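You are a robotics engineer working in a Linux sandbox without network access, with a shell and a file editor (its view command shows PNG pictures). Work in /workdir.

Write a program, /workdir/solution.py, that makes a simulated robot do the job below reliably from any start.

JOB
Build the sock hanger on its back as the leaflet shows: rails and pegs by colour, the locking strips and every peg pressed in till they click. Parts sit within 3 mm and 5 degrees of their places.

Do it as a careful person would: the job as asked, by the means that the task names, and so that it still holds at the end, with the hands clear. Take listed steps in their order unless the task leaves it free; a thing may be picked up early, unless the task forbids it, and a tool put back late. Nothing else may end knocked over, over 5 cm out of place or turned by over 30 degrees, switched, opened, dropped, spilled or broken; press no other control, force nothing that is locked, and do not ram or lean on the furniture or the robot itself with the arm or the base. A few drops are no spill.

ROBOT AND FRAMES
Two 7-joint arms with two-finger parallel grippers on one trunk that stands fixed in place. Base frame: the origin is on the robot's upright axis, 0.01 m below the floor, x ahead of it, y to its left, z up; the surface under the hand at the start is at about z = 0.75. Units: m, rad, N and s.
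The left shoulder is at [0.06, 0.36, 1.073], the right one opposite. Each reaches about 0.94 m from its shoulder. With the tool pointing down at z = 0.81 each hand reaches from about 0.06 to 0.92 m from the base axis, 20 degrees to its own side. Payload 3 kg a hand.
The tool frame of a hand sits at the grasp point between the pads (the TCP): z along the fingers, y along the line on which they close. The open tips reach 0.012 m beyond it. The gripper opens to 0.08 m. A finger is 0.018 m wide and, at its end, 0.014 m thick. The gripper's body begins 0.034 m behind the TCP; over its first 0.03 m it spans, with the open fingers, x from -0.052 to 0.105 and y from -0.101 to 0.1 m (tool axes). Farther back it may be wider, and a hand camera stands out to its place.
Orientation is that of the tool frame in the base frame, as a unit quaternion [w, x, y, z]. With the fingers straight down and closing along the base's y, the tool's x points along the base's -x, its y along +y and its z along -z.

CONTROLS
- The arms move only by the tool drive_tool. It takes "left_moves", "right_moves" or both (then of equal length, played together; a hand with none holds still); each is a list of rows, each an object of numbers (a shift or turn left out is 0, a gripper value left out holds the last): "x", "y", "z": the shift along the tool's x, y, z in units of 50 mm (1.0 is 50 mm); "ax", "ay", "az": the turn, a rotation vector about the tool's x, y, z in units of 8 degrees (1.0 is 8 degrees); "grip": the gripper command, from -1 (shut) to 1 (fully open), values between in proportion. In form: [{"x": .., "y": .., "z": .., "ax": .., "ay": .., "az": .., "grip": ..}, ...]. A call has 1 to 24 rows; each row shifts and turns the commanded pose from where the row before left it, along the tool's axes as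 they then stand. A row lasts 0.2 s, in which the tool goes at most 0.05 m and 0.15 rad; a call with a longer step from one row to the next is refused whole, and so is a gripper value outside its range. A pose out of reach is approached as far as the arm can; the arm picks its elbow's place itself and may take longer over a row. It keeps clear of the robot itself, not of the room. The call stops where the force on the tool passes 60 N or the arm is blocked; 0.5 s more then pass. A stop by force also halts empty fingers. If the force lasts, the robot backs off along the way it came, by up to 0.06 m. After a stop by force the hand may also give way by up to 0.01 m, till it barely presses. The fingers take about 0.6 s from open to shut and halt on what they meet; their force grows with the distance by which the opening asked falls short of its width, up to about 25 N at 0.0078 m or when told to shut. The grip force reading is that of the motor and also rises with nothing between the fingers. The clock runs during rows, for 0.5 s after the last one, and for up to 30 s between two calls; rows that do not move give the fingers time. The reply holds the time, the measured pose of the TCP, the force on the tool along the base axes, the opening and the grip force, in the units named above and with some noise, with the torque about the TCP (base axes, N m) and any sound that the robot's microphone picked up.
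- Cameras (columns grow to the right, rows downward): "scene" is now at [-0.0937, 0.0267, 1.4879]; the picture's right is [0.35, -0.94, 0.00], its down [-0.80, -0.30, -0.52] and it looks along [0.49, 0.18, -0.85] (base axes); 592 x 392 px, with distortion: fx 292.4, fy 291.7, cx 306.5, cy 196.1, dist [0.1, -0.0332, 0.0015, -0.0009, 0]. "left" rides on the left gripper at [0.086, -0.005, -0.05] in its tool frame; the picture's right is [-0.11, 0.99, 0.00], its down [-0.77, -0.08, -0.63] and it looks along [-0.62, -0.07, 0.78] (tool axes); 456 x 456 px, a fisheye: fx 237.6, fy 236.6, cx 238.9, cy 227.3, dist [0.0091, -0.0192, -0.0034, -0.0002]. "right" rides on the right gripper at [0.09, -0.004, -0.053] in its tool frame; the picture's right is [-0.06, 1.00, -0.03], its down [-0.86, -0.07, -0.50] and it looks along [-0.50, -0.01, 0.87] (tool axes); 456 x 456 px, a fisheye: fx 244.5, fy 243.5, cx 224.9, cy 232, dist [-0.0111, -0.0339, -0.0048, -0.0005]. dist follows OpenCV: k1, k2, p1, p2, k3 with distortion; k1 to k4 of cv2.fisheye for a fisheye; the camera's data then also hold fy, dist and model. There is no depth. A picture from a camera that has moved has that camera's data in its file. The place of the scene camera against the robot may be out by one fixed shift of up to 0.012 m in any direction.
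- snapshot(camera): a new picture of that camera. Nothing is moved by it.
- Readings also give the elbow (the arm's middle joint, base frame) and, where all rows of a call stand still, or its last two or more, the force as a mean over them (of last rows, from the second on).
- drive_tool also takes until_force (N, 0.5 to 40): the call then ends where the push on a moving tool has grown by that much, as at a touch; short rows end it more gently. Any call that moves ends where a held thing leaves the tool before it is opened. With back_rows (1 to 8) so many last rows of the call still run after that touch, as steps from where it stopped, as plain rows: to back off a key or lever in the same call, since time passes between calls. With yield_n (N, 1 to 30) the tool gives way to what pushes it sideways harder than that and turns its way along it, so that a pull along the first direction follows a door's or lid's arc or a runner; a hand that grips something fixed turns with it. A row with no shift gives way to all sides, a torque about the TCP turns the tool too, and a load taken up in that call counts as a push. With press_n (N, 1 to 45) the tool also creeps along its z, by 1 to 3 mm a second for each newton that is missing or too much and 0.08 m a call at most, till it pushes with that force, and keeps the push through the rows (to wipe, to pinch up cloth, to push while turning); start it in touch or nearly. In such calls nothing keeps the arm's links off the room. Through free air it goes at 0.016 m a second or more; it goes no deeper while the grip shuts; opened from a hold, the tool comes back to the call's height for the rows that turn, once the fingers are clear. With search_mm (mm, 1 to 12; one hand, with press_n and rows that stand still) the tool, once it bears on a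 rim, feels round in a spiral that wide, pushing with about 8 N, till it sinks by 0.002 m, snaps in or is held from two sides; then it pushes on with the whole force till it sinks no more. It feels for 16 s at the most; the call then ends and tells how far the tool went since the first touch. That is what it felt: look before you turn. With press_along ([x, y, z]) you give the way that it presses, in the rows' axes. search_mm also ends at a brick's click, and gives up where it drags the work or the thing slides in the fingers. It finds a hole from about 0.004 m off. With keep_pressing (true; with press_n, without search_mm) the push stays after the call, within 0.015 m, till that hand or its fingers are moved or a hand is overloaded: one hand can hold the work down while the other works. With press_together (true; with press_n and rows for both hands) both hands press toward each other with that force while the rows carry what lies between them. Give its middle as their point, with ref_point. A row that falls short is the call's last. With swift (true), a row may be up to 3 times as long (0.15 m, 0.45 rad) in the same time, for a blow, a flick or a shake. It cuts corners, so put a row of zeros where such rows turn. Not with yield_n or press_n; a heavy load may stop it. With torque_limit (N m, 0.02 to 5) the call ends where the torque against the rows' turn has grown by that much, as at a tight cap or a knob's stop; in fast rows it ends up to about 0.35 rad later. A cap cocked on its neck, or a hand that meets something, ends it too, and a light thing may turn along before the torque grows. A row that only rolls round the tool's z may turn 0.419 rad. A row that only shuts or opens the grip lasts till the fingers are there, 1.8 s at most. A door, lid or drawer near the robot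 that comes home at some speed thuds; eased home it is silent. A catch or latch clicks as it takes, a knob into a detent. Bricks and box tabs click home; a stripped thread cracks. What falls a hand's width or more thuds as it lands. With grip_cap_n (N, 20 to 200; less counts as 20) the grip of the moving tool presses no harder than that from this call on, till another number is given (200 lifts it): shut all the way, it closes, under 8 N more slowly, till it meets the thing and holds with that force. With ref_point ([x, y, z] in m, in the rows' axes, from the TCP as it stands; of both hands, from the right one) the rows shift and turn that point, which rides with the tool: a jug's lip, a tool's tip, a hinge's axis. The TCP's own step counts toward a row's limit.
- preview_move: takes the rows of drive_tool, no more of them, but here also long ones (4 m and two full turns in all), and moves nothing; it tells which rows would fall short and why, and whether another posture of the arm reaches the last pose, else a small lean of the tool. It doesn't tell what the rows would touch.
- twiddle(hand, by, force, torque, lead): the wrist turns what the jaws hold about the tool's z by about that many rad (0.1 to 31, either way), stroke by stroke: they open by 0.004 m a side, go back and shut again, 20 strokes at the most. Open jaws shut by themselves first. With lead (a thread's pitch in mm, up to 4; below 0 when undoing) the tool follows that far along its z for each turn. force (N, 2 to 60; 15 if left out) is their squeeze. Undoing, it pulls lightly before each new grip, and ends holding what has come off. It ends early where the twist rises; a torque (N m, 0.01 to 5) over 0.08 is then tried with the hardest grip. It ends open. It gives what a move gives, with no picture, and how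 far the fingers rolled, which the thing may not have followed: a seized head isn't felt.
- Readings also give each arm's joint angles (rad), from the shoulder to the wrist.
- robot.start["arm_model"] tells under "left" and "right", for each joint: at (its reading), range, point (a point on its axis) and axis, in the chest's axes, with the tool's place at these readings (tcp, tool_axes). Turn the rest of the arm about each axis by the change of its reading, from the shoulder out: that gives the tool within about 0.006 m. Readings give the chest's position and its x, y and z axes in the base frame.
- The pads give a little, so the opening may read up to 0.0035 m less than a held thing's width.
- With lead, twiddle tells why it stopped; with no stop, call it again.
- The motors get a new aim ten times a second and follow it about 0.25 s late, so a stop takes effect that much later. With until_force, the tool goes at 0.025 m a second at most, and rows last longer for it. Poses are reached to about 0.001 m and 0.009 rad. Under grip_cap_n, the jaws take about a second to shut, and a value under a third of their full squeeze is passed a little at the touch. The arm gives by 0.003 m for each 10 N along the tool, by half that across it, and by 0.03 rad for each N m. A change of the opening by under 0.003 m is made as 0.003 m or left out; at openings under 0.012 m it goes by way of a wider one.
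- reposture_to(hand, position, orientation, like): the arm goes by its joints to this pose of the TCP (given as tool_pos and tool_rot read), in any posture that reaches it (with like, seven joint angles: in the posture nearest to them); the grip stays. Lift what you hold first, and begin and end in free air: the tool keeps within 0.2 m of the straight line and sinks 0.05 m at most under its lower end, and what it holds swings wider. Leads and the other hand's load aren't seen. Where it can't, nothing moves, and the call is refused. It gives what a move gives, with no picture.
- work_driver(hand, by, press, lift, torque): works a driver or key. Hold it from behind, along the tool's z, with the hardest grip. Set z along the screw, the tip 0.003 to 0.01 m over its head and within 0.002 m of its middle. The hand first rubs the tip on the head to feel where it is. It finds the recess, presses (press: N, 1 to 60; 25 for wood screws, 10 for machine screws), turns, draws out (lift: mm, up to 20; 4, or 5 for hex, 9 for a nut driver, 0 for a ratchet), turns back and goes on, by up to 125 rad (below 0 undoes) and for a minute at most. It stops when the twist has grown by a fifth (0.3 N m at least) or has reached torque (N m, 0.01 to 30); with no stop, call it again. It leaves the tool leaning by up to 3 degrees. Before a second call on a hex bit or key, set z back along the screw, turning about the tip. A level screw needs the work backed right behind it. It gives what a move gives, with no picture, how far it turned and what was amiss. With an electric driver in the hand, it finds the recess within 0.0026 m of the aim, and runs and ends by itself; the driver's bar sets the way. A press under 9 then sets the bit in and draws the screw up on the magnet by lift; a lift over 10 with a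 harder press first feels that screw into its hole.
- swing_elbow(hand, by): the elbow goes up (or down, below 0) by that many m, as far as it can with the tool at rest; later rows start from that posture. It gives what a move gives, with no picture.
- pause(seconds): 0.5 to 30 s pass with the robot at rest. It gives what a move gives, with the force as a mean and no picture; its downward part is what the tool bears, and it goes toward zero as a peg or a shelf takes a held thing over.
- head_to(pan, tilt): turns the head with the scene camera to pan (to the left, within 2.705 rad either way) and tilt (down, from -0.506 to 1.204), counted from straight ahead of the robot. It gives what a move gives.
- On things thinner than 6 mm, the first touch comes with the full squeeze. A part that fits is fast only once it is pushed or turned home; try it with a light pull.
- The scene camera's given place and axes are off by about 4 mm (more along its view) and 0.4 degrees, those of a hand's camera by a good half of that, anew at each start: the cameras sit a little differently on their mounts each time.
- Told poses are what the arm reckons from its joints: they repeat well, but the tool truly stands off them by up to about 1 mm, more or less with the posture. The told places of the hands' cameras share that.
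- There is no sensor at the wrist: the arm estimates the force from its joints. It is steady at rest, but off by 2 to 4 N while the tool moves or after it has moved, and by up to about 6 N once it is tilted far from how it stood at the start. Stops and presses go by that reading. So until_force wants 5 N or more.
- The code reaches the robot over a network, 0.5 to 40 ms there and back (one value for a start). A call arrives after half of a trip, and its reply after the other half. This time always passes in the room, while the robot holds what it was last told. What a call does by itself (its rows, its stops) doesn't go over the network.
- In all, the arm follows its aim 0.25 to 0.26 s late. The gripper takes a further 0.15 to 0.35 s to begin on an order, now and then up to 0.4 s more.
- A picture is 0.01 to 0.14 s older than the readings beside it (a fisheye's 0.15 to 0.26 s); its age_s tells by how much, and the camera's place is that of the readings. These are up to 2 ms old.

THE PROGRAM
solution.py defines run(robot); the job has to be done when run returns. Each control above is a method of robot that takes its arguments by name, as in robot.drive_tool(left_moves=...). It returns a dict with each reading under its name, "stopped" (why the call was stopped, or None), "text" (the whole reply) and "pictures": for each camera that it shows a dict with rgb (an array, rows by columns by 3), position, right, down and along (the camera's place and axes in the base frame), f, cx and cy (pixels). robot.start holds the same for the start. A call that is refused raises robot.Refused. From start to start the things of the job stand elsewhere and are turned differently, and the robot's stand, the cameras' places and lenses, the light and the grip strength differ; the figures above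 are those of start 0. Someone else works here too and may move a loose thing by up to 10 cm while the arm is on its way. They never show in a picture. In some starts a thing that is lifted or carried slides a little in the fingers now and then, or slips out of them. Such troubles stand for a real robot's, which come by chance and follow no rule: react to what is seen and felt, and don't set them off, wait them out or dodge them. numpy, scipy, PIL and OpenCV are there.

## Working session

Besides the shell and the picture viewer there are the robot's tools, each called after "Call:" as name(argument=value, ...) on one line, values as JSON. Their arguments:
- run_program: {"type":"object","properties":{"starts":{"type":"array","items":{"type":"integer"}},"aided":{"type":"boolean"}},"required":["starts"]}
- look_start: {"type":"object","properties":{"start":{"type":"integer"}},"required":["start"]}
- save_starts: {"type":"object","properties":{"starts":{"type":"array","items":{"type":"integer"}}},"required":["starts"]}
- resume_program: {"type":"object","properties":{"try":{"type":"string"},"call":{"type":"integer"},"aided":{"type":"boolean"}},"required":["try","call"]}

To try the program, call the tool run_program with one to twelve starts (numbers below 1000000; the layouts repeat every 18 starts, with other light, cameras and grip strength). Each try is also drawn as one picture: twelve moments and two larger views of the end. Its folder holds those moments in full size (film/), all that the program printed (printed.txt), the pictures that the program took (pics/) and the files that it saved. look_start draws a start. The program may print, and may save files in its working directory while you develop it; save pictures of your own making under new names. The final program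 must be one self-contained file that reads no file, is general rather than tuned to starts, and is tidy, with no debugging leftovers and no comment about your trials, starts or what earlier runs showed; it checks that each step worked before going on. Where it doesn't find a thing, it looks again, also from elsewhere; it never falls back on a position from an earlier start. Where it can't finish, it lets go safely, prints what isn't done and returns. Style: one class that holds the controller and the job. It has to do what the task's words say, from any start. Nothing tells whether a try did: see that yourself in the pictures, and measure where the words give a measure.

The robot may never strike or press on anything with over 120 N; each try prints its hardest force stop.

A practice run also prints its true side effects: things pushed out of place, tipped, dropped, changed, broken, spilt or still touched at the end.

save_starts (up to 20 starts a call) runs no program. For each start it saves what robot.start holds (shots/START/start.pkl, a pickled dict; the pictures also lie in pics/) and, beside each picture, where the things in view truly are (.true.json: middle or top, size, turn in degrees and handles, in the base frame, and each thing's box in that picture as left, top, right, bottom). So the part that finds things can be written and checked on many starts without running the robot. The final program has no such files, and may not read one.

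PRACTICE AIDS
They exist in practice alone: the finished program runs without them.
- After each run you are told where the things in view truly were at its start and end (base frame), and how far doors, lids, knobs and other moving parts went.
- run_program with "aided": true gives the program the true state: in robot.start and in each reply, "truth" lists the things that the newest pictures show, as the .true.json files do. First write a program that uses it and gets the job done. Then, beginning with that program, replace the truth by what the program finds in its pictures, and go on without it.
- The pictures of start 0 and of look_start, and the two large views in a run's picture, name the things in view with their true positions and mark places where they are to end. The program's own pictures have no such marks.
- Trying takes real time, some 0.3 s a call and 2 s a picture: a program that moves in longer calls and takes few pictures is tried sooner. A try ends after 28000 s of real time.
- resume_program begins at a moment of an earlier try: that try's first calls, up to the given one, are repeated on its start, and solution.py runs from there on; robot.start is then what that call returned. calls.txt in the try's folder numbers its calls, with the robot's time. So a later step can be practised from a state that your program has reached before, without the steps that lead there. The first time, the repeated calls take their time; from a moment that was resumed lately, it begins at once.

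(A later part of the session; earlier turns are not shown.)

```bash
cd /workdir && cat src/a_geometry.py && cat dev/mk.sh dev/x_log.py dev/wrap.py dev/tr.py dev/ed.py
```

```text
"""Builds the sock hanger: rails, then locking strips, then the pegs colour by colour.

Every thing is found by matching its outline in a top-down map of the pictures, and measured by
fitting the edges of its model. A held part and its seat are measured in one and the same picture.

Poses are 4 x 4 matrices in the base frame. A hand's frame sits at the TCP, with z toward the
wrist, y along the closing line and x away from the camera. A part's frame has z up from its
underside and y across the two faces by which it is gripped. Sizes are those of a kit of scale 1.
"""
from itertools import product
from types import SimpleNamespace as Record

import cv2
import numpy as np
from numpy.linalg import inv, norm
from scipy.ndimage import gaussian_filter1d
from scipy.spatial.transform import Rotation

MM = 0.001
DEG = np.pi / 180

COLOURS = ("blue", "yellow", "green", "pink")  # in the order of the leaflet's steps
HUES = {  # middle and half width in degrees, least saturation
    "blue": (215, 28, 0.36), "yellow": (55, 14, 0.36), "green": (122, 42, 0.23),
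    "pink": (334, 30, 0.14), "orange": (27, 15, 0.46), "wood": (33, 14, 0.22),
}

FRAME_HALF = (100 * MM, 140 * MM)
FRAME_TOP = 22 * MM
BEAM_X = 90 * MM
STUD_Y, STUD_HEIGHT = 72 * MM, 7 * MM
SLOT_Y = (108 * MM, 36 * MM, -36 * MM, -108 * MM)
SLOT_FLOOR = 8 * MM
RAIL = (186 * MM, 16 * MM, 13.6 * MM)
STRIP = (260 * MM, 20 * MM, 11.6 * MM)
HOLE_X = (52 * MM, 0.0, -52 * MM)
BLOCK = (160 * MM, 200 * MM, 16 * MM)
BLOCK_HOLES = tuple(product((-55 * MM, 0.0, 55 * MM), (-75 * MM, -25 * MM, 25 * MM, 75 * MM)))
PEG = (20.4 * MM, 12 * MM, 71.2 * MM)
PEG_FLANK = np.array([(10.2, 15), (7.65, 43), (7.95, 58), (4, 71.2)]) * MM  # x and z
STEM = 9 * MM
LEAFLET_WIDTH, LEAFLET_HEIGHT, LEAFLET_LEAN = 420 * MM, 297 * MM, 30 * DEG
TIN = (210 * MM, 210 * MM, 110 * MM)


# ---------------------------------------------------------------- poses

def shift(x=0.0, y=0.0, z=0.0):
    pose = np.eye(4)
    pose[:3, 3] = x, y, z
    return pose


def turn(x=0.0, y=0.0, z=0.0):
    pose = np.eye(4)
    pose[:3, :3] = cv2.Rodrigues(np.array([x, y, z], float))[0]
    return pose


def twist(six):
    return shift(*six[:3]) @ turn(*six[3:6])


def untwist(pose):
    return np.r_[pose[:3, 3], Rotation.from_matrix(pose[:3, :3]).as_rotvec()]


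def carry(pose, points):
    return np.asarray(points, float) @ pose[:3, :3].T + pose[:3, 3]


def wrap(angle, period=2 * np.pi):
    return (angle + period / 2) % period - period / 2


def heading(pose):
    return np.arctan2(pose[1, 0] - pose[0, 1], pose[0, 0] + pose[1, 1])


def tilt(pose):
    return np.arccos(np.clip(pose[2, 2], -1, 1))


def level(x, y, z, yaw):
    return shift(x, y, z) @ turn(z=yaw)


def raised(pose, by):
    return shift(z=by) @ pose


def at_height(pose, z):
    return raised(pose, z - pose[2, 3])


def apart(first, second):
    """The distance and the angle between two poses."""
    six = untwist(inv(first) @ second)
    return norm(six[:3]), norm(six[3:])


def unit(vectors):
    return vectors / (norm(vectors, axis=-1, keepdims=True) + 1e-12)


def spread(x, y, z, about_x, about_y, about_z):
    """How far a pose may be off along and about its own axes, given in mm and degrees."""
    return np.array([x * MM, y * MM, z * MM, about_x * DEG, about_y * DEG, about_z * DEG])


HALF_TURN = turn(z=np.pi)
TOOL_TO_HAND = turn(y=np.pi)


# ---------------------------------------------------------------- shapes
# A shape has boxes (lowest and highest corner), which hide what is behind them, a skin of points
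# that the hands keep clear of, and edge samples.
# A sample has seven rows: point, tangent, normal and extent of either face, and (cue, 0, 0).

BY_COLOUR, BY_SHADE = 0, 1


def edge(start, end, face, other=None, cue=BY_COLOUR, step=3 * MM):
    start, end = np.array(start, float), np.array(end, float)
    length = norm(end - start)
    along = (end - start) / length
    other = other or (-np.array(face[0]), face[1])
    margin = min(2 * MM, length / 4)
    count = int(np.clip(length / step, 5, 40))
    return [[start + along * s, along, *face, *other, (cue, 0, 0)]
            for s in np.linspace(margin, length - margin, count)]


def ring(x, y, z, radius, cue, outward=2.5 * MM):
    samples = []
    for angle in np.arange(0, 360, 15) * DEG:
        out = np.array([np.cos(angle), np.sin(angle), 0])
        samples.append([(x, y, z) + out * radius, (-out[1], out[0], 0), (0, 0, 1), out * outward,
                        (0, 0, -1), out * outward, (cue, 0, 0)])
    return samples


def prism(outline, low, high, breadth, cue=BY_COLOUR, rims=(0, 1), skip=(), step=3 * MM):
    """The edges of an upright prism with a counter-clockwise outline."""
    corners = np.c_[np.array(outline, float), np.zeros(len(outline))]
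    sides = np.roll(corners, -1, 0) - corners
    normals = unit(np.cross(sides, (0, 0, 1)))
    samples = []
    for i, (corner, side, normal) in enumerate(zip(corners, sides, normals)):
        for rim in () if i in skip else rims:
            up = np.array([0, 0, 2 * rim - 1.0])
            start = corner + (0, 0, (low, high)[rim])
            samples += edge(start, start + side, (up, -normal * breadth),
                            (normal, -up * (high - low)), cue, step=step)
        if len(rims) == 2:
            samples += edge(corner + (0, 0, low), corner + (0, 0, high), (normal, side),
                            (normals[i - 1], -sides[i - 1]), cue, step=step)
    return samples


def rectangle(half_x, half_y, x=0.0, y=0.0):
    return [(x + i * half_x, y + j * half_y) for i, j in ((1, -1), (1, 1), (-1, 1), (-1, -1))]


def box(half_x, half_y, low, high, x=0.0, y=0.0):
    return (x - half_x, y - half_y, low), (x + half_x, y + half_y, high)


def box_tops(boxes, step=6 * MM):
    """Points spread over the top faces of the boxes."""
    points = []
    for low, high in boxes:
        xs, ys = (np.linspace(low[i], high[i], 2 + int((high[i] - low[i]) / step)) for i in (0, 1))
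        points += product(xs, ys, [high[2]])
    return np.array(points)


def shape_of(samples, boxes, size, skin=None):
    return Record(edges=np.array(samples, float), boxes=np.array(boxes, float), size=np.array(size),
                  skin=box_tops(boxes) if skin is None else skin)


def slab_shape(size, rings):
    half = size[0] / 2, size[1] / 2
    samples = prism(rectangle(*half), 0, size[2], min(size[1], 20 * MM))
    for x, y, radius, cue in rings:
        samples += ring(x, y, size[2], radius, cue)
    return shape_of(samples, [box(*half, 0, size[2])], size)


def frame_shape():
    (outer, end), inner, back, half = FRAME_HALF, 80 * MM, 93.6 * MM, 8.6 * MM
    beam = [(inner, -end), (outer, -end), (outer, end), (inner, end)]
    for y in SLOT_Y:
        beam += [(inner, y + half), (back, y + half), (back, y - half), (inner, y - half)]
    samples = prism(rectangle(9 * MM, 128 * MM), 0, 6 * MM, 18 * MM, rims=(1,), skip=(1, 3))
    boxes = [box(9 * MM, 128 * MM, 0, 6 * MM)]
    for side in (1, -1):
        samples += prism(side * np.array(beam), 0, FRAME_TOP, 10 * MM, rims=(1,))
        samples += prism(rectangle(inner, 6 * MM, y=side * 134 * MM), 0, 12 * MM, 12 * MM,
                         rims=(1,), skip=(0, 2))
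        for y in SLOT_Y:
            border = y + side * 12 * MM
            samples += edge((-7 * MM, border, 6 * MM), (7 * MM, border, 6 * MM),
                            ((0, 0, 1), (0, side * 6 * MM, 0)))
        boxes += [box(10 * MM, end, 0, FRAME_TOP, x=side * BEAM_X),
                  box(inner, 6 * MM, 0, 12 * MM, y=side * 134 * MM)]
        boxes += [box(3 * MM, 3 * MM, FRAME_TOP, FRAME_TOP + STUD_HEIGHT, side * BEAM_X, y)
                  for y in (STUD_Y, -STUD_Y)]
    return shape_of(samples, boxes, (2 * outer, 2 * end, FRAME_TOP))


def peg_shape():
    outline, half = np.r_[PEG_FLANK, PEG_FLANK[::-1] * (-1, 1)], PEG[1] / 2
    samples = np.array(prism(outline, -half, half, 5 * MM, skip=(len(outline) - 1,), step=1.5 * MM), float)
    samples[:, :6] = samples[:, :6] @ turn(x=np.pi / 2)[:3, :3].T
    boxes = [box(9.5 * MM, half, STEM, 36 * MM), box(8 * MM, half, 36 * MM, 62 * MM),
             box(6 * MM, half, 62 * MM, PEG[2]), box(2.5 * MM, 2.5 * MM, 0, STEM)]
    return shape_of(samples, boxes, PEG)


def leaflet_shape():
    """The sheet leans back from its foot line, which runs along y."""
    half = LEAFLET_HEIGHT / 2, LEAFLET_WIDTH / 2
    stand = shift(z=4.5 * MM) @ turn(y=LEAFLET_LEAN - np.pi / 2) @ shift(x=half[0])
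    samples = np.array(prism(rectangle(*half), -0.01 * MM, 0, 20 * MM, rims=(1,)), float)
    samples[:, :6] = samples[:, :6] @ stand[:3, :3].T
    samples[:, 0] += stand[:3, 3]
    return shape_of(samples, [box(20 * MM, half[1], 0, 5 * MM, x=20 * MM)], (0, LEAFLET_WIDTH, 0),
                    carry(stand, box_tops([box(*half, 0, 0)], 9 * MM)))


def hand_boxes(gap):
    boxes = [box(24 * MM, 102 * MM, 34 * MM, 50 * MM), box(32 * MM, 104 * MM, 50 * MM, 130 * MM),
             box(79 * MM, 22 * MM, 34 * MM, 70 * MM, x=-26 * MM)]
    for side in (1, -1):
        for thick, low, high in ((14, -12, 8), (20, 8, 15), (27, 15, 34)):
            boxes.append(box(10 * MM, thick * MM / 2, low * MM, high * MM,
                             y=side * (gap + thick * MM) / 2))
    return np.array(boxes)


SHAPES = {
    "frame": frame_shape(),
    "rail": slab_shape(RAIL, [(x, 0, 3.2 * MM, BY_SHADE) for x in HOLE_X]),
    "strip": slab_shape(STRIP, [(x, 0, 5 * MM, BY_COLOUR) for x in (STUD_Y, -STUD_Y)]),
    "block": slab_shape(BLOCK, []),
    "peg": peg_shape(),
    "leaflet": leaflet_shape(),
    "tin": shape_of([], [box(TIN[0] * x, TIN[1] * y, 0, TIN[2]) for x, y in ((0.5, 0.2), (0.38, 0.38), (0.2, 0.5))], TIN),
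}


def thing_of(kind, colour, number=""):
    """A thing on the table. Its base is the frame or the block, if it sits in one of them."""
    return Record(name=f"{colour} {kind} {number}".strip(), kind=kind, colour=colour, shape=SHAPES[kind],
                  pose=None, base=None, seat=None, done=False)


def hidden(eye, points, pose, boxes, slack=2 * MM):
    """Which points lie behind one of the boxes, seen from the eye. A box round the eye hides nothing."""
    back = inv(pose)
    eye = carry(back, eye)
    rays = carry(back, points) - eye + 1e-9
    first, second = ((boxes[:, None, i] - eye) / rays for i in (0, 1))
    enter, leave = np.minimum(first, second).max(2), np.maximum(first, second).min(2)
    return ((enter < leave) & (enter > 0) & (enter < 1 - slack / norm(rays, axis=1))).any(0)


def box_distance(points, pose, boxes):
    """The least distance from the points to each box, below zero where a point is inside."""
    local = carry(inv(pose), points)[:, None]
    beyond = np.maximum(boxes[:, 0] - local, local - boxes[:, 1])
    distance = norm(np.maximum(beyond, 0), axis=2) + np.minimum(beyond.max(2), 0)
    return distance.min(0, initial=1.0)


def box_corners(boxes):
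    return np.array([corner for limits in boxes for corner in product(*limits.T)])
#!/bin/sh
# mk.sh [dev class file]: builds solution.py
cd /workdir
if [ -n "$1" ]; then cat src/*.py dev/wrap.py "$@" > solution.py; else cat src/*.py > solution.py; fi
python3 -c "import ast;ast.parse(open('solution.py').read())" && wc -l solution.py


class Dev(HangerBuilder):
    def build(self):
        self.log, self.ref, self.seen = [], None, {}
        try:
            super().build()
        finally:
            try:
                T = self.robot.snapshot(camera='scene').get('truth') or []
                self.log.append(' tilts ' + ''.join('%d,' % t['tilt'] for t in T if t['tilt'] > 1))
            except Exception as e:
                print(e)
            print('s%.3f G%d' % (self.scale, getattr(self, 'gmax', 0)), ''.join(self.log))
    def drive(self, *a, **k):
        r = super().drive(*a, **k)
        self.gmax = max(getattr(self, 'gmax', 0), self.read('grasp_force'))
        T = self.reading.get('truth') or []
        if self.load and self.load.kind != 'strip':
            C = [t for t in T if t['name'].startswith(self.load.colour) and t['name'].endswith(self.load.kind)]
            mid = self.load.pose @ shift(z=self.load.shape.size[2] / 2 * self.scale)
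            if C:
                t = min(C, key=lambda t: norm(np.array(t['centre']) - mid[:3, 3]))
                e = carry(inv(mid), t['centre']) * 1000
                if norm(e) < 35:
                    TAP.note('        true-believed', np.round(e, 1), 'tilt', t['tilt'], '/ %.1f' % (tilt(self.load.pose) / DEG))
                    p = carry(inv(self.pose()), t['centre']) * 1000
                    if self.ref is None:
                        self.ref = p
                        if t['tilt'] > 2 or abs(e[2]) > 2.8: self.log.append('{kick@%d z%.0f t%d}' % (TAP.n, e[2], t['tilt']))
                    elif norm(p - self.ref) > 2.6:
                        self.log.append('{slid@%d %.0f %.0f t%d}' % (TAP.n, *(p - self.ref)[::2], t['tilt'])); self.ref = p
        if 'press_n' in k: self.log.append('w')
        if not self.load: self.ref = None
        if self.reading.get('heard') and 'snap' not in str(self.reading['heard']): self.log.append('<%s@%d>' % (self.reading['heard'], TAP.n))
        return r
    def install(self, part, seats):
        TAP.note('==', part.name); self.log.append(' ' + part.colour[0] + part.kind[0].upper())
        super().install(part, seats)
    def take(self, part, plan):
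        TAP.note('-- take', part.name, plan.hand, '%.2f' % plan.cost, _six(plan.grasp), 'gap %.1f' % (plan.gap * 1000), 'to', plan.seat.holder.name, _six(plan.seat.place)); TAP.tag = 'take ' + part.name
        r = super().take(part, plan)
        self.log.append((plan.hand[0] if r else '?') + ('[c%d]' % plan.cost if plan.cost > 9 else ''))
        return r
    def line_up(self, part, plan, *a):
        TAP.tag = 'line ' + part.name
        h0 = self.hold
        r = super().line_up(part, plan, *a)
        TAP.note('   hold changed', _six(inv(h0) @ self.hold))
        d = untwist(inv(h0) @ self.hold) / spread(1, 1, 1, 1, 1, 1)
        if max(abs(d[::2])) > 1.4: self.log.append('(h %.0f %.0f p%.0f)' % tuple(d[::2]))
        return r
    def push_in(self, part, home, *a):
        r = super().push_in(part, home, *a); TAP.tag = 'after ' + part.name
        TAP.note('   pushed', part.name, '%.1f' % (r * 1000), self.clicked)
        self.log.append('!' if self.clicked else '.' if r < .003 else '^')
        return r
    def feel_slide(self, home):
        h0 = self.hold; super().feel_slide(home)
        self.log.append('f%.1f' % ((inv(h0) @ self.hold)[2, 3] * 1000)); TAP.note('   felt', self.log[-1])
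    def search(self, thing, views):
        TAP.note('-- search', thing.name)
        if len(self.log): self.log.append('(search %s@%d)' % (thing.name, TAP.n))
        return super().search(thing, views)
    def find_again(self, part, *a):
        TAP.note('-- LOST', part.name); self.log.append('(LOST@%d)' % TAP.n); TAP.tag = 'lost ' + part.name
        self.look(); self.look('scene')
        return super().find_again(part, *a)


# ================================================================ development only
import pickle as _pickle, traceback as _traceback


class Tap:
    """Logs every call."""
    def __init__(self, robot):
        self._robot, self.start, self.Refused = robot, robot.start, robot.Refused
        self.n, self.last, self.shots, self.tag = 0, robot.start, [], ''
        self.file = open('trace.txt', 'w')

    def note(self, *a):
        print(*a, file=self.file, flush=True)

    def __getattr__(self, name):
        def call(**kw):
            self.n += 1
            try:
                r = getattr(self._robot, name)(**kw)
            except self.Refused as e:
                self.note(self.n, name, 'REFUSED', e)
                raise
            if name == 'snapshot':
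                self.shots.append(dict(n=self.n, tag=self.tag, cam=kw['camera'], pic=r['pictures'][kw['camera']], truth=r.get('truth'),
                                       reading={k: v for k, v in self.last.items() if k != 'pictures'}))
                self.note(self.n, 'snapshot', kw['camera'], '#%d' % (len(self.shots) - 1), self.tag)
            elif 'time' in r:
                self.last = r
                h = kw.get('hand') or ('right' if 'right_moves' in kw else 'left')
                known = set(self.start) | {'truth'}
                extra = {k: v for k, v in r.items() if k not in known and 'joints allow' not in k and 'mean force' not in k and 'stopped in' not in k}
                q = r[h + '_tool_rot']
                p = np.eye(4); p[:3, :3] = Rotation.from_quat(np.roll(q, -1)).as_matrix(); p = p @ TOOL_TO_HAND
                lean = untwist(turn(z=-heading(p)) @ p)[3:5] / DEG
                self.note(self.n, name[:5], h[0], len(kw.get(h + '_moves', ())), {k: v for k, v in kw.items() if 'moves' not in k} or '', 't', r['time'],
                          r[h + '_tool_pos'], 'yaw %.1f lean %.1f %.1f' % (heading(p) / DEG, *lean), 'F', r[h + '_wrist_force'], 'gap', r[h + '_finger_gap'], r[h + '_grasp_force'],
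                          ('STOP ' + r['stopped'].replace('the force on the tool changed by as much as was asked', 'FORCE').split('; the commanded')[0][:230]) if r['stopped'] else '', extra or '')
            return r
        return call


def _six(p):
    return np.array2string(untwist(p) / spread(1, 1, 1, 1, 1, 1), precision=2, suppress_small=True, max_line_width=200)


_fit = fit


def fit(things, guess, views, *a, **k):
    r = _fit(things, guess, views, *a, **k)
    TAP.note('      fit', things[0].colour, things[0].kind, len(things), 'v', len(views), 'at', np.round(r.pose[:3, 3] * 1000, 1), '%.1f' % (heading(r.pose) / DEG), 'd', _six(inv(guess) @ r.pose),
             'sup %.2f share %.2f n %d' % (r.support, r.share, r.count))
    return r


def run(robot):
    global TAP
    TAP = Tap(robot)
    job = Dev(TAP)
    try:
        job.build()
    except Exception:
        TAP.note(_traceback.format_exc()); print(_traceback.format_exc()[-150:])
    finally:
        _pickle.dump(TAP.shots, open('shots.pkl', 'wb'))
        _pickle.dump({k: v for k, v in vars(job).items() if k not in ('robot', 'views')}, open('state.pkl', 'wb'))

import re,sys
# tr.py run first last  : compact trace between call numbers (first may be a pattern, last a count with +)
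L=open(f'/workdir/runs/{sys.argv[1]}/trace.txt').read().split('\n')
a=sys.argv[2]
i=next(k for k,l in enumerate(L) if (l.startswith(a+' ') if a.isdigit() else a in l))
n=int(sys.argv[3]);out=[]
for l in L[i:]:
    if re.match(r'\d',l):
        n-=1
        if n<0: break
    l=re.sub(r" t [\d.]+ "," ",l);l=re.sub(r"\{'until_force': (\d+)\}",r"uf\1",l);l=re.sub(r"STOP stopped in row \d+ \(\w+ hand\): FORCE","STOP",l)
    l=re.sub(r",? ?'stops so far': '[^']*'","",l).replace('{}','').replace('drive ','').replace('(the readings are from after the stop)','').replace('the force on the tool passed its ','')
    l=re.sub(r"\[(-?0\.\d+), (-?0\.\d+), ([01]\.\d+)\] yaw",lambda m:'%.1f %.1f %.1f y'%tuple(float(x)*1e3 for x in m.groups()),l)
    l=re.sub(r"gap (\S+)",lambda m:'g%.1f'%(float(m[1])*1e3) if float(m[1])<1 else m[0],l).replace(',','').replace('lean ','L')
    l=re.sub(' +',' ',l).replace('[ ','[').replace(' ]',']')
    if 'true-believed' in l and out: out[-1]+=' |'+l.replace('true-believed ','').replace('tilt ','t').replace(' / ','/')
    else: out.append(l)
print('\n'.join(o[:200] for o in out))
import re
A,B,C,D='/workdir/src/a_geometry.py','/workdir/src/b_vision.py','/workdir/src/c_reach.py','/workdir/src/d_job.py'
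def sub(f,a,b,cnt=1):
    s=open(f).read(); assert s.count(a)>=1,(f,a); assert cnt==0 or s.count(a)==cnt,(f,a,s.count(a)); open(f,'w').write(s.replace(a,b))
def method(name,new,f=D,indent='    '):
    s=open(f).read()
    m=re.search(r'^%sdef %s\(.*?\n(?=\n+(?:%s)?\S|\Z)'%(indent,name,indent),s,re.S|re.M); assert m,name
    open(f,'w').write(s[:m.start()]+new.lstrip('\n')+s[m.end():] if new else s[:m.start()]+s[m.end():].lstrip('\n'))
def func(f,name,new): method(name,new,f,'')
```

```bash
cd /workdir && cat src/b_vision.py src/c_reach.py dev/vt.py dev/show.py
```

```text
# ---------------------------------------------------------------- pictures

def camera_pose(picture):
    """The camera's pose as the robot tells it."""
    left, _, right = np.linalg.svd(np.array([picture[k] for k in ("right", "down", "along")], float).T)
    pose = shift(*picture["position"])
    pose[:3, :3] = left @ right
    return pose


def balanced(rgb):
    """The picture with its colour cast removed, going by the dark grey table top."""
    rgb = rgb.astype(np.float32)
    coarse = cv2.blur(rgb, (7, 7))[::4, ::4].reshape(-1, 3)
    top = coarse.max(1)
    grey = coarse[(top > 25) & (top < 125) & (top - coarse.min(1) < 0.3 * top)]
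    if len(grey) < 200:
        return rgb
    return rgb / np.median(grey / grey.mean(1, keepdims=True), axis=0)


def view_of(picture, pose, hand=None, gap=0.0):
    rgb = balanced(np.asarray(picture["rgb"]))
    return Record(
        rgb=rgb, hsv=cv2.cvtColor(cv2.GaussianBlur(rgb, (0, 0), 0.7) / 255, cv2.COLOR_RGB2HSV),
        focal=np.array([picture["f"], picture.get("fy", picture["f"])], float),
        centre=np.array([picture["cx"], picture["cy"]], float),
        dist=np.r_[picture.get("dist", ()), np.zeros(5)], fisheye=picture.get("model") == "fisheye",
        pose=pose, hand=hand, gap=gap, masks={})


def lens(view, local):
    """The pixels of points given in the camera's frame."""
    k = view.dist
    if view.fisheye:
        radius = norm(local[:, :2], axis=1) + 1e-12
        angle = np.minimum(np.arctan2(radius, local[:, 2]), 1.35)
        bent = angle * np.polyval([k[3], k[2], k[1], k[0], 1], angle ** 2)
        return local[:, :2] * (bent / radius)[:, None] * view.focal + view.centre
    x, y = np.clip(local[:, :2] / np.maximum(local[:, 2:], 1e-6), -1.6, 1.6).T
    square = x * x + y * y
    gain = np.polyval([k[4], k[1], k[0], 1], square)
    return np.c_[x * gain + 2 * k[2] * x * y + k[3] * (square + 2 * x * x),
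                 y * gain + 2 * k[3] * x * y + k[2] * (square + 2 * y * y)] * view.focal + view.centre


def project(view, points):
    return lens(view, carry(inv(view.pose), points))


def in_sight(view, points, solids=()):
    """Which points are inside the picture and behind neither the hand nor one of the solids."""
    local = carry(inv(view.pose), points)
    pixels = lens(view, local)
    seen = ((pixels > 4) & (pixels < np.array(view.rgb.shape[1::-1]) - 5)).all(1)
    seen &= unit(local)[:, 2] > np.cos(58 * DEG)
    if view.hand is not None:
        solids = [(view.hand, hand_boxes(view.gap)), *solids]
    for pose, boxes in solids:
        seen[seen] = ~hidden(view.pose[:3, 3], points[seen], pose, boxes)
    return seen


def sample(image, pixels, smooth=cv2.INTER_LINEAR):
    pixels = np.asarray(pixels, np.float32)
    if pixels.ndim == 2:
        return sample(image, pixels[None], smooth)[0]
    return cv2.remap(image, pixels[..., 0], pixels[..., 1], smooth, borderMode=cv2.BORDER_REPLICATE)


def ramp(values, middle, width):
    return np.clip((values - middle) / width + 0.5, 0, 1)


def mask(view, colour):
    """How well each pixel has this colour, from 0 to 1."""
    if colour not in view.masks:
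        hue, saturation, value = cv2.split(view.hsv)
        if colour == "white":
            result = ramp(value * (1 - saturation), 0.52, 0.4) * ramp(-saturation, -0.3, 0.2)
        elif colour == "table":
            result = ramp(-value, -0.47, 0.1) * ramp(-saturation * value, -0.07, 0.04)
        else:
            middle, half, least = HUES[colour]
            result = (ramp(-abs(wrap(hue - middle, 360)), -half, 8) * ramp(saturation, least, 0.14)
                      * ramp(saturation * value, 0.06, 0.05))
        view.masks[colour] = result.astype(np.float32)
    return view.masks[colour]


# ---------------------------------------------------------------- finding things

CELL = 3 * MM
MAP_X, MAP_Y = np.arange(0.1, 1.1, CELL), np.arange(-0.8, 1.1, CELL)


def top_map(views, colours, z, solids=(), neutral=()):
    """A map of the plane at height z: 1 where it has one of the colours, -1 where not.

    It is 0 where the plane is unseen or has a neutral colour.
    """
    grid = np.stack([*np.meshgrid(MAP_X, MAP_Y, indexing="ij"), np.full((len(MAP_X), len(MAP_Y)), z)], -1)
    points = grid.reshape(-1, 3)
    total, weights = 0.0, 1e-6
    for view in views:
        image, blank = (np.minimum(sum(mask(view, colour) for colour in some), 1) for some in (colours, neutral))
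        weight = in_sight(view, points, solids) / norm(points - view.pose[:3, 3], axis=1) ** 4
        weight = weight.reshape(grid.shape[:2])
        total += weight * sample(np.float32((2 * image - 1) * (1 - blank)), project(view, points).reshape(*weight.shape, 2))
        weights += weight
    return (total / weights).astype(np.float32)


def footprint(boxes, yaw, half, grow=0.0):
    """The turned boxes from above, as a square piece of map round their origin."""
    image = np.zeros((2 * half + 1, 2 * half + 1), np.uint8)
    for low, high in boxes:
        outline = np.array(rectangle(*((high - low)[:2] / 2 + grow - CELL / 2), *(high + low)[:2] / 2))
        cells = outline @ turn(z=yaw)[:2, :2].T / CELL + half
        cv2.fillConvexPoly(image, np.int32(np.round(cells[:, ::-1] * 16)), 1, shift=4)
    return image.astype(np.float32)


def matches(chart, boxes, count, upright=False):
    """The best places (score, x, y, yaw) where the map shows the boxes' footprint and nothing round it.

    An upright thing covers the map behind it too.
    """
    best, best_yaw = np.full(chart.shape, -1.0), np.zeros(chart.shape)
    half = int((norm(box_corners(boxes)[:, :2], axis=1).max() + 0.05) / CELL)
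    outer = boxes - [(0, 0, 0), (30 * MM * upright, 0, 0)]
    for yaw in np.arange(-90, 90, 2.5) * DEG / (1 + upright):
        inside = footprint(boxes, yaw, half)
        around = np.maximum(footprint(outer, yaw, half, 18 * MM * (1 + upright))
                            - footprint(boxes, yaw, half, 6 * MM), 0)
        score = cv2.filter2D(chart, -1, (inside / inside.sum() - around / around.sum()) / 2,
                             borderType=cv2.BORDER_CONSTANT)
        best_yaw[score > best] = yaw
        best = np.maximum(best, score)
    found = []
    for _ in range(count):
        i, j = np.unravel_index(best.argmax(), best.shape)
        found.append((best[i, j], MAP_X[i], MAP_Y[j], best_yaw[i, j]))
        local = np.stack(np.meshgrid(MAP_X - MAP_X[i], MAP_Y - MAP_Y[j], indexing="ij"), -1)
        local = abs(local @ turn(z=best_yaw[i, j])[:2, :2])
        best[(local < box_corners(boxes)[:, :2].max(0) + 10 * MM).all(2)] = -1
    return found


# ---------------------------------------------------------------- measuring things

def usable_edges(view, edges, pose, scale, solids):
    """The samples that show as a clean step: points, pixels, inward normals and cues."""
    points = edges[:, 0] * scale
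    to_camera = inv(view.pose) @ pose
    pixels = lens(view, carry(to_camera, points))
    along = lens(view, carry(to_camera, points + edges[:, 1] * MM)) - pixels
    normals = unit(np.c_[-along[:, 1], along[:, 0]])
    to_eye = inv(to_camera)[:3, 3] - points
    front = np.array([(edges[:, i] * to_eye).sum(1) > 0 for i in (2, 4)])
    width = np.array([((lens(view, carry(to_camera, points + edges[:, i] * scale)) - pixels) * normals).sum(1)
                      for i in (3, 5)])
    front &= abs(width) > 0.3
    inward = np.where(front[0], width[0], width[1])
    keep = (front[0] != front[1]) & (abs(inward) > 2)
    keep[keep] = in_sight(view, carry(pose, points[keep]), solids)
    return points[keep], pixels[keep], (normals * np.sign(inward)[:, None])[keep], edges[keep, 6, 0]


def find_steps(view, colour, pixels, normals, cues, radius):
    """How far along each normal the picture steps into the colour, and whether it does at all."""
    pitch, span = 0.25, 7
    offsets = np.arange(-radius - 2 * span * pitch, radius + 2 * span * pitch + 1e-6, pitch)
    line = pixels[:, None] + offsets[None, :, None] * normals[:, None]
    aside = np.c_[-normals[:, 1], normals[:, 0]][:, None]
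    rgb = sum(sample(view.rgb, line + k * aside, cv2.INTER_CUBIC) for k in (-1, 0, 1)) / 3
    shade = rgb.max(2)
    member = np.where(cues[:, None] == BY_SHADE, shade / (shade.max(1, keepdims=True) + 1),
                      sum(sample(mask(view, colour), line + k * aside) for k in (-1, 1)) / 2)
    slope = gaussian_filter1d(rgb, 2.5, axis=1, order=1, mode="nearest") / pitch
    rise = np.roll(member, -span, 1) - np.roll(member, 2 * span - 3, 1)
    score = norm(slope, axis=2) * np.clip(rise, 0, 0.6) * (1 - 0.4 * (offsets / radius) ** 2)
    rows, at = np.arange(len(pixels)), np.where(abs(offsets) <= radius, score, -1).argmax(1)
    steep = (slope * unit(rgb[rows, at + span] - rgb[rows, at - span])[:, None]).sum(2)
    peak = np.where(abs(np.arange(len(offsets)) - at[:, None]) <= 5, steep, -1e9).argmax(1)
    before, top, after = (steep[rows, peak + k] for k in (-1, 0, 1))
    found = (top >= before) & (top >= after) & (top > 4) & (rise[rows, at] > 0.2)
    fine = np.clip(0.5 * (before - after) / (before - 2 * top + after - 1e-6), -1, 1)
    return offsets[peak] + pitch * fine, found


def fit(things, guess, views, scale, loose, solids=(), radii=(7, 4, 2.5, 2), camera_loose=()):
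    """Fits the edges of things that move as one, from a guess at the pose of the first of them.

    The guess may be off by about `loose`. With camera_loose (six figures for the camera's mount,
    one for the scale) these are fitted too. `support` is the share of the edges that agree, for
    the motion in the plane that they confirm least. Pegs that ride along only hide things.
    """
    sigma = np.r_[loose, 0.25, camera_loose]
    state = np.zeros(14)
    places = [np.eye(4)] + [inv(things[0].pose) @ thing.pose for thing in things[1:]]

    def misses(values, seen):
        body, mount = guess @ twist(values), twist(values[7:13])
        return np.concatenate([
            ((lens(view, carry(inv(view.pose @ mount) @ body, points * (scale + values[13])))
              - target) * normals).sum(1) - values[6] for view, points, target, normals in seen])

    for radius in radii:
        pose, size = guess @ twist(state), scale + state[13]
        own = [(pose @ place, thing.shape.boxes * size) for thing, place in zip(things, places)]
        seen, found = [], [np.zeros(0, bool)]
        for view, (i, thing) in product(views, enumerate(things)):
            if i and thing.kind == "peg":
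                continue
            moved = Record(**{**vars(view), "pose": view.pose @ twist(state[7:13])})
            others = own if thing.kind == "frame" else own[:i] + own[i + 1:]
            points, pixels, normals, cues = usable_edges(moved, thing.shape.edges, own[i][0], size,
                                                         [*solids, *others])
            if len(points):
                offset, hit = find_steps(view, thing.colour, pixels, normals, cues, radius)
                target = pixels + offset[:, None] * normals
                seen.append((view, carry(places[i], points) / size, target, normals))
                found.append(hit)
        found = np.concatenate(found)
        if found.sum() < 12:
            return Record(pose=guess, support=0.0, share=0.0, count=len(found), mount=np.eye(4), scale=scale)
        miss = misses(state, seen)
        slopes = np.array([(misses(state + 1e-3 * s * np.eye(14)[i], seen) - miss) * 1e3
                           for i, s in enumerate(sigma)]).T
        before = state[:len(sigma)] / sigma
        step = np.zeros(len(sigma))
        for tolerance in np.geomspace(radius / 2, max(0.35, radius / 8), 6):
            trust = found / (1 + ((miss + slopes @ step) / tolerance) ** 2) ** 1.5 / 0.6 ** 2
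            step = -np.linalg.solve((slopes.T * trust) @ slopes + np.eye(len(sigma)),
                                    slopes.T @ (trust * miss) + before)
        state[:len(sigma)] += step * sigma
    agrees = found & (abs(miss + slopes @ step) < 0.8)
    planar = unit(slopes[:, [0, 1, 5]] / sigma[[0, 1, 5]] * (1, 1, 4 / things[0].shape.size[:2].max()))
    whole, part = planar.T @ planar, planar[agrees].T @ planar[agrees]
    support = np.linalg.eigvals(np.linalg.solve(whole + 0.05 * np.eye(3), part)).real.min()
    return Record(pose=guess @ twist(state), support=support, share=agrees.mean(), count=len(agrees),
                  mount=twist(state[7:13]), scale=scale + state[13])


# ---------------------------------------------------------------- the arms

HANDS = ("left", "right")
SIDE = {"left": 1, "right": -1}
ROW_KEYS, ROW_UNITS = ("x", "y", "z", "ax", "ay", "az"), spread(50, 50, 50, 8, 8, 8)
FULLY_OPEN = 80 * MM
SHORTEST_SPAN, LONGEST_SPAN = 0.2126, 0.7194


def shoulder(hand):
    return np.array([0.06, 0.36 * SIDE[hand], 1.073])


def bearing(hand, pose):
    x, y, _ = pose[:3, 3] - shoulder(hand)
    return np.arctan2(y, x)


def wrist_span(hand, pose):
    """The distance from the shoulder to the wrist with the hand at this pose."""
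    x, y, z = carry(inv(pose), shoulder(hand))
    return np.hypot(np.hypot(x, y) - 0.088, z - 0.207)


def wrist_roll(hand, pose):
    """About how far the last joint stands from the middle of its range."""
    return wrap(heading(pose) - bearing(hand, pose) + SIDE[hand] * 45 * DEG)


def reach_margin(hand, pose):
    span = wrist_span(hand, pose)
    return min(LONGEST_SPAN - span, span - SHORTEST_SPAN, 0.1 * (2.55 - abs(wrist_roll(hand, pose))))


def within_reach(hand, pose, margin=3 * MM):
    """The pose, shifted toward or away from the shoulder as far as the arm needs."""
    outward = np.array([np.cos(bearing(hand, pose)), np.sin(bearing(hand, pose))])
    for _ in range(6):
        span = wrist_span(hand, pose)
        pose = shift(*outward * (np.clip(span, SHORTEST_SPAN + margin, LONGEST_SPAN - margin) - span)) @ pose
    return pose


def straight(start, end, stride):
    """The poses after start on the straight way to end, each within one row of the last."""
    six = untwist(inv(start) @ end)
    count = int(max(norm(six[:3]) / stride, norm(six[3:]) / 0.14)) + 1
    return [start @ twist(six * (i + 1) / count) for i in range(count)]


def sweep(hand, start, end):
    """Poses from start to end that turn the hand the way round that its wrist allows."""
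    angle = (wrist_roll(hand, end) - wrist_roll(hand, start)) + (bearing(hand, end) - bearing(hand, start))
    first, last = (np.r_[pose[:3, 3], untwist(pose @ turn(z=-heading(pose)))[3:]] for pose in (start, end))
    count = int(max(norm((last - first)[:3]) / 0.04, (abs(angle) + norm((last - first)[3:])) / 0.135)) + 2
    return [twist(first + (last - first) * s) @ turn(z=heading(start) + angle * s)
            for s in np.linspace(0, 1, count)]


def run_in(goal):
    """The last two poses of a way. The arm rounds off small steps, so the last one is kept large."""
    return [raised(goal, 5 * MM) @ turn(x=1.5 * DEG), goal]
import sys,pickle,json,glob,time
sys.path.insert(0,'/workdir/dev'); sys.path.insert(0,'/workdir/tmp')
from sheet import sheet
for f in sorted(glob.glob('/workdir/src/*.py')): exec(compile(open(f).read(),f,'exec'))
np.set_printoptions(precision=2,suppress=True,linewidth=200)
def six(p): return untwist(p)/spread(1,1,1,1,1,1)
def hand_of(r,h):
    q=r[h+'_tool_rot'];P=shift(*r[h+'_tool_pos']);P[:3,:3]=Rotation.from_quat(q[1:]+q[:1]).as_matrix();return P@TOOL_TO_HAND
def overlay(view,things,scale,k=2,solids=(),flip=True):
    im=cv2.resize(np.clip(view.rgb[...,::-1],0,255).astype(np.uint8),None,fx=k,fy=k,interpolation=cv2.INTER_CUBIC)
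    for t,pose in things:
        own=[(pose,t.shape.boxes*scale)] if t.kind=='frame' else []
        P,u,n,kind=usable_edges(view,t.shape.edges,pose,scale,[*own,*solids])
        if not len(P): continue
        off,hit=find_steps(view,t.colour,u,n,kind,2)
        for a,b,o,h in zip(u,n,off,hit):
            p=(a+.5)*k-.5
            col=(0,255,0) if h and abs(o)<.8 else (0,0,255)
            cv2.circle(im,tuple(np.int32(p+.5)),1,col,-1)
            if h: cv2.line(im,tuple(np.int32(p+.5)),tuple(np.int32(p+.5+b*o*k*5)),(255,0,255),1)
    return np.ascontiguousarray(im[::-1,::-1]) if flip else im
def shots(run):
    S=pickle.load(open(f'/workdir/runs/{run}/shots.pkl','rb'));V=[]
    for s in S:
        c=s['cam'];v=view_of(s['pic'],camera_pose(s['pic']),*(() if c=='scene' else (hand_of(s['reading'],c),s['reading'][c+'_finger_gap'])))
        v.tag,v.cam,v.n,v.truth=s['tag'],c,s['n'],s['truth'];V.append(v)
    return V
def bgr(v):
    im=np.clip(v.rgb[...,::-1],0,255).astype(np.uint8)
    return np.ascontiguousarray(im if v.cam=='scene' else im[::-1,::-1])
def calibrated():
    from truth import truth
    for k,(run,s,q) in pickle.load(open('/workdir/tmp/cal2.pkl','rb')).items():
        V=shots(run)
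        for v in V:
            if v.cam!='scene': v.pose=v.pose@q[v.cam].mount
        yield k,s,{h:q[h].pose for h in q},V,truth(k)
def job_of(run):
    j=HangerBuilder.__new__(HangerBuilder);j.__dict__.update(pickle.load(open(f'/workdir/runs/{run}/state.pkl','rb')))
    V=shots(run)
    for v in V: v.pose=v.pose@j.mounts[v.cam]
    return j,V
exec(open('/workdir/dev/vt.py').read())
# show.py run cols scale idx...
S=pickle.load(open(f'/workdir/runs/{sys.argv[1]}/shots.pkl','rb'))
ims=[]
for i in map(int,sys.argv[4:]):
    im=S[i]['pic']['rgb'][...,::-1]
    im=np.ascontiguousarray(im[:,68:524] if S[i]['cam']=='scene' else im[::-1,::-1]);cv2.putText(im,str(i),(4,16),0,.6,(0,255,255),2);ims.append(im)
sheet(ims,int(sys.argv[2]),'/workdir/tmp/a.png',float(sys.argv[3]))
```

```bash
cd /workdir && python3 dev/tr.py 022_start44 138 16; echo ------; tail -n 32 runs/022_start52/trace.txt | cut -c1-420
```

```text
138 l 8 492.0 -64.2 826.9 y -102.0 L0.1 0.3 F [0.4 1.5 0.8] g19.2 31.7 
139 snapshot left #42 line orange strip 1
 fit orange strip 1 v 1 at [491.9 -64.3 811.4] 78.0 d [0.01 0.35 -0.09 0.09 0.04 -0.12] sup 0.93 share 0.95 n 97
 fit orange strip 1 v 1 at [491.9 -64.4 811.] 78.0 d [-0.12 0.31 -0.49 0.04 0.16 -0.12] sup 0.93 share 0.97 n 97
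 fit white frame 5 v 1 at [579.2 -82.2 739.2] -12.0 d [-0.39 0.4 -0.06 -0.29 -0.58 -0.06] sup 0.84 share 0.89 n 449
140 l 6 492.0 -63.7 804.0 y -102.0 L0.2 0.4 F [-1.0 0.6 -0.6] g19.2 31.8 
 hold changed [0.01 0.35 -0.09 0.09 0.04 -0.12]
141 l 2 uf7 492.0 -63.5 777.6 y -102.0 L-0.3 0.5 F [0.0 -0.9 -1.2] g19.2 32.6 STOP {'heard': 'snap'}
142 l 1 491.8 -63.4 777.6 y -102.0 L-0.2 0.6 F [-0.4 -0.6 -1.4] g19.2 31.8 
 pushed orange strip 1 2.1 True
143 l 1 491.7 -63.5 778.6 y -102.0 L0.3 0.8 F [0.3 0.3 -0.3] g27.2 0.0 
144 l 5 491.6 -64.0 828.6 y -102.0 L0.3 0.8 F [1.0 0.7 -0.6] g27.2 0.0 
== orange strip 2
-- take orange strip 2 left 4.66 [100. -0. 15.97 12.56 -0. 179.56] gap 37.8 to white frame [89.05 0. 21.77 0. 0. 90.]
145 l 13 764.3 26.1 805.1 y -104.5 L0.0 -8.0 F [-1.0 2.1 -0.6] g37.4 0.1 
146 snapshot left #43 take orange strip 2
 fit orange strip 1 v 1 at [737.5 -77.9 739.3] 75.4 d [0.33 -0.11 -1.08 -0.01 -0.02 -0.02] sup 1.00 share 1.00 n 128
147 l 2 763.8 23.6 792.4 y -104.6 L-0.1 -8.0 F [-1.5 0.8 0.3] g37.4 0.1 
148 l 1 uf12 763.4 19.5 756.1 y -104.5 L-0.2 -7.5 F [-1.2 1.4 1.6] g37.4 0.1 
149 l 1 {'grip_cap_n': 36} 762.7 19.0 756.6 y -104.5 L-0.3 -7.5 F [-1.5 2.8 1.9] g19.2 31.4 
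150 l 3 763.8 18.9 773.0 y -104.5 L-0.1 -7.5 F [0.3 1.8 1.2] g14.4 0.1 STOP stopped in row 3 (left hand): the held thing left the tool 
151 l 9 685.9 -2.8 829.3 y -102.0 L0.5 -7.5 F [0.8 1.5 -0.3] g0.0 49.0 
 hold changed [0. 0. 0. 0. 0. -0.]
-- LOST orange strip 2
152 snapshot left #44 lost orange strip 2
153 snapshot scene #45 lost orange strip 2
------
114 drive l 2  t 217.3 [0.4594, 0.685, 0.8036] yaw 119.2 lean -0.0 0.3 F [-0.7, 1.8, -1.8] gap 0.0349 0.1  
115 drive l 1 {'until_force': 12} t 219.3 [0.4593, 0.6834, 0.7664] yaw 119.6 lean -0.1 -0.2 F [-1.0, 0.8, -1.3] gap 0.0349 0.0  
116 drive l 1 {'grip_cap_n': 36} t 220.8 [0.4593, 0.6833, 0.7663] yaw 119.6 lean -0.1 -0.2 F [-1.1, 1.0, -1.0] gap 0.016 32.0  
117 drive l 3  t 221.9 [0.4592, 0.6836, 0.7817] yaw 119.7 lean -0.1 -0.2 F [-0.5, -0.4, -0.6] gap 0.016 31.8  
        true-believed [-0.7 -0.7  0.4] tilt 0 / 0.1
118 drive l 21  t 224.0 [0.4729, 0.4712, 0.8041] yaw 82.9 lean -0.2 -0.0 F [0.0, 0.6, -1.4] gap 0.0 30.6 STOP stopped in row 7 (left hand): the held thing left the tool 
119 snapshot scene #39 line pink rail
Traceback (most recent call last):
  File "solution.py", line 1187, in run
    job.build()
    ~~~~~~~~~^^
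  File "solution.py", line 1200, in build
    super().build()
    ~~~~~~~~~~~~~^^
  File "solution.py", line 1115, in build
    self.install(*min((choice for choice in choices if choice[1]), key=lambda choice: self.direct_plan(*choice).cost))
    ~~~~~~~~~~~~^^^^^^^^^^^^^^^^^^^^^^^^^^^^^^^^^^^^^^^^^^^^^^^^^^^^^^^^^^^^^^^^^^^^^^^^^^^^^^^^^^^^^^^^^^^^^^^^^^^^^^
  File "solution.py", line 1232, in install
    super().install(part, seats)
    ~~~~~~~~~~~~~~~^^^^^^^^^^^^^
  File "solution.py", line 1088, in install
    self.line_up(part, plan)
    ~~~~~~~~~~~~^^^^^^^^^^^^
  File "solution.py", line 1241, in line_up
    r = super().line_up(part, plan, *a)
  File "solution.py", line 991, in line_up
    self.travel(raised(self.home(plan), LOOK_HEIGHT))
    ~~~~~~~~~~~^^^^^^^^^^^^^^^^^^^^^^^^^^^^^^^^^^^^^^
  File "solution.py", line 707, in travel
    raise RuntimeError(f"the {self.hand} arm was stopped on its way")
RuntimeError: the left arm was stopped on its way
```

```bash
cd /workdir && python3 dev/show.py 022_start44 3 1.0 43 44 45 && ls runs/022_start44 runs/022_start52 && cat runs/022_start51/printed.txt runs/022_start52/printed.txt runs/022_start44/printed.txt| cut -c1-1500
```

```text
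runs/022_start44:
calls.txt
film
film.png
pics
printed.txt
shots.pkl
solution.py
state.pkl
trace.txt

runs/022_start52:
calls.txt
film
film.png
pics
printed.txt
shots.pkl
solution.py
state.pkl
trace.txt
s0.980 G35  gRlw. yRl. bRlw. pRl. oSlw! oSl! bPl..! bPl! bPlf0.4f-0.5f-0.3f-1.1f2.3f-1.0f0.7f-1.1f0.3f-1.6! yPl..! yPlf-0.6f-0.0f0.3f-0.5f0.4f-0.1f0.8f-1.3f1.7.f-0.3! yPl! gPl.! gPl.^f1.2f-0.2f0.4f-0.7f0.4f0.1f1.0f-1.9^f2.1f-2.0^f1.9f0.4f0.1f-0.8f0.3f0.0f-0.0f-1.0{slid@622 -2 2 t15}^f-6.8....{slid@709 -2 2 t9}....{slid@776 -1 2 t15}.f11.5f-0.1{slid@799 -2 3 t26}{slid@800 -3 7 t52}^f19.9f-2.1{slid@819 -1 3 t61}.{slid@826 -0 3 t67}f0.5.f15.3f-11.6.{slid@864 0 3 t71}f11.1f-2.7^f1.8(search white frame@890)f-10.8f0.2f0.3f-0.5f0.8f-0.3f-0.3f0.8f-0.3f-0.3f-0.9f-0.0f0.8f-0.9f0.5f-0.5f0.5f-0.1f0.1f-0.4f-0.5f0.6f-0.3f0.2f-0.0f0.2f-0.3f0.9f-0.9f0.0 tilts 2,71,
^^^^
  File "solution.py", line 1107, in install
    raise RuntimeError(f"the {part.name} won't go home")
RuntimeError: the green peg 4 won't go home

s1.042 G32  yRlw. gRlw. bR(search blue rail@94)?l. pRl tilts 
tion.py", line 707, in travel
    raise RuntimeError(f"the {self.hand} arm was stopped on its way")
RuntimeError: the left arm was stopped on its way

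s0.989 G49  yRl. gRl. pRl. bRl[c11]{slid@117 1 4 t4}ww. oSl! oSl(LOST@151) tilts 
^^^^^^^^^^
  File "solution.py", line 1075, in find_again
    raise RuntimeError(f"the {part.name} is lost")
RuntimeError: the orange strip 2 is lost
```

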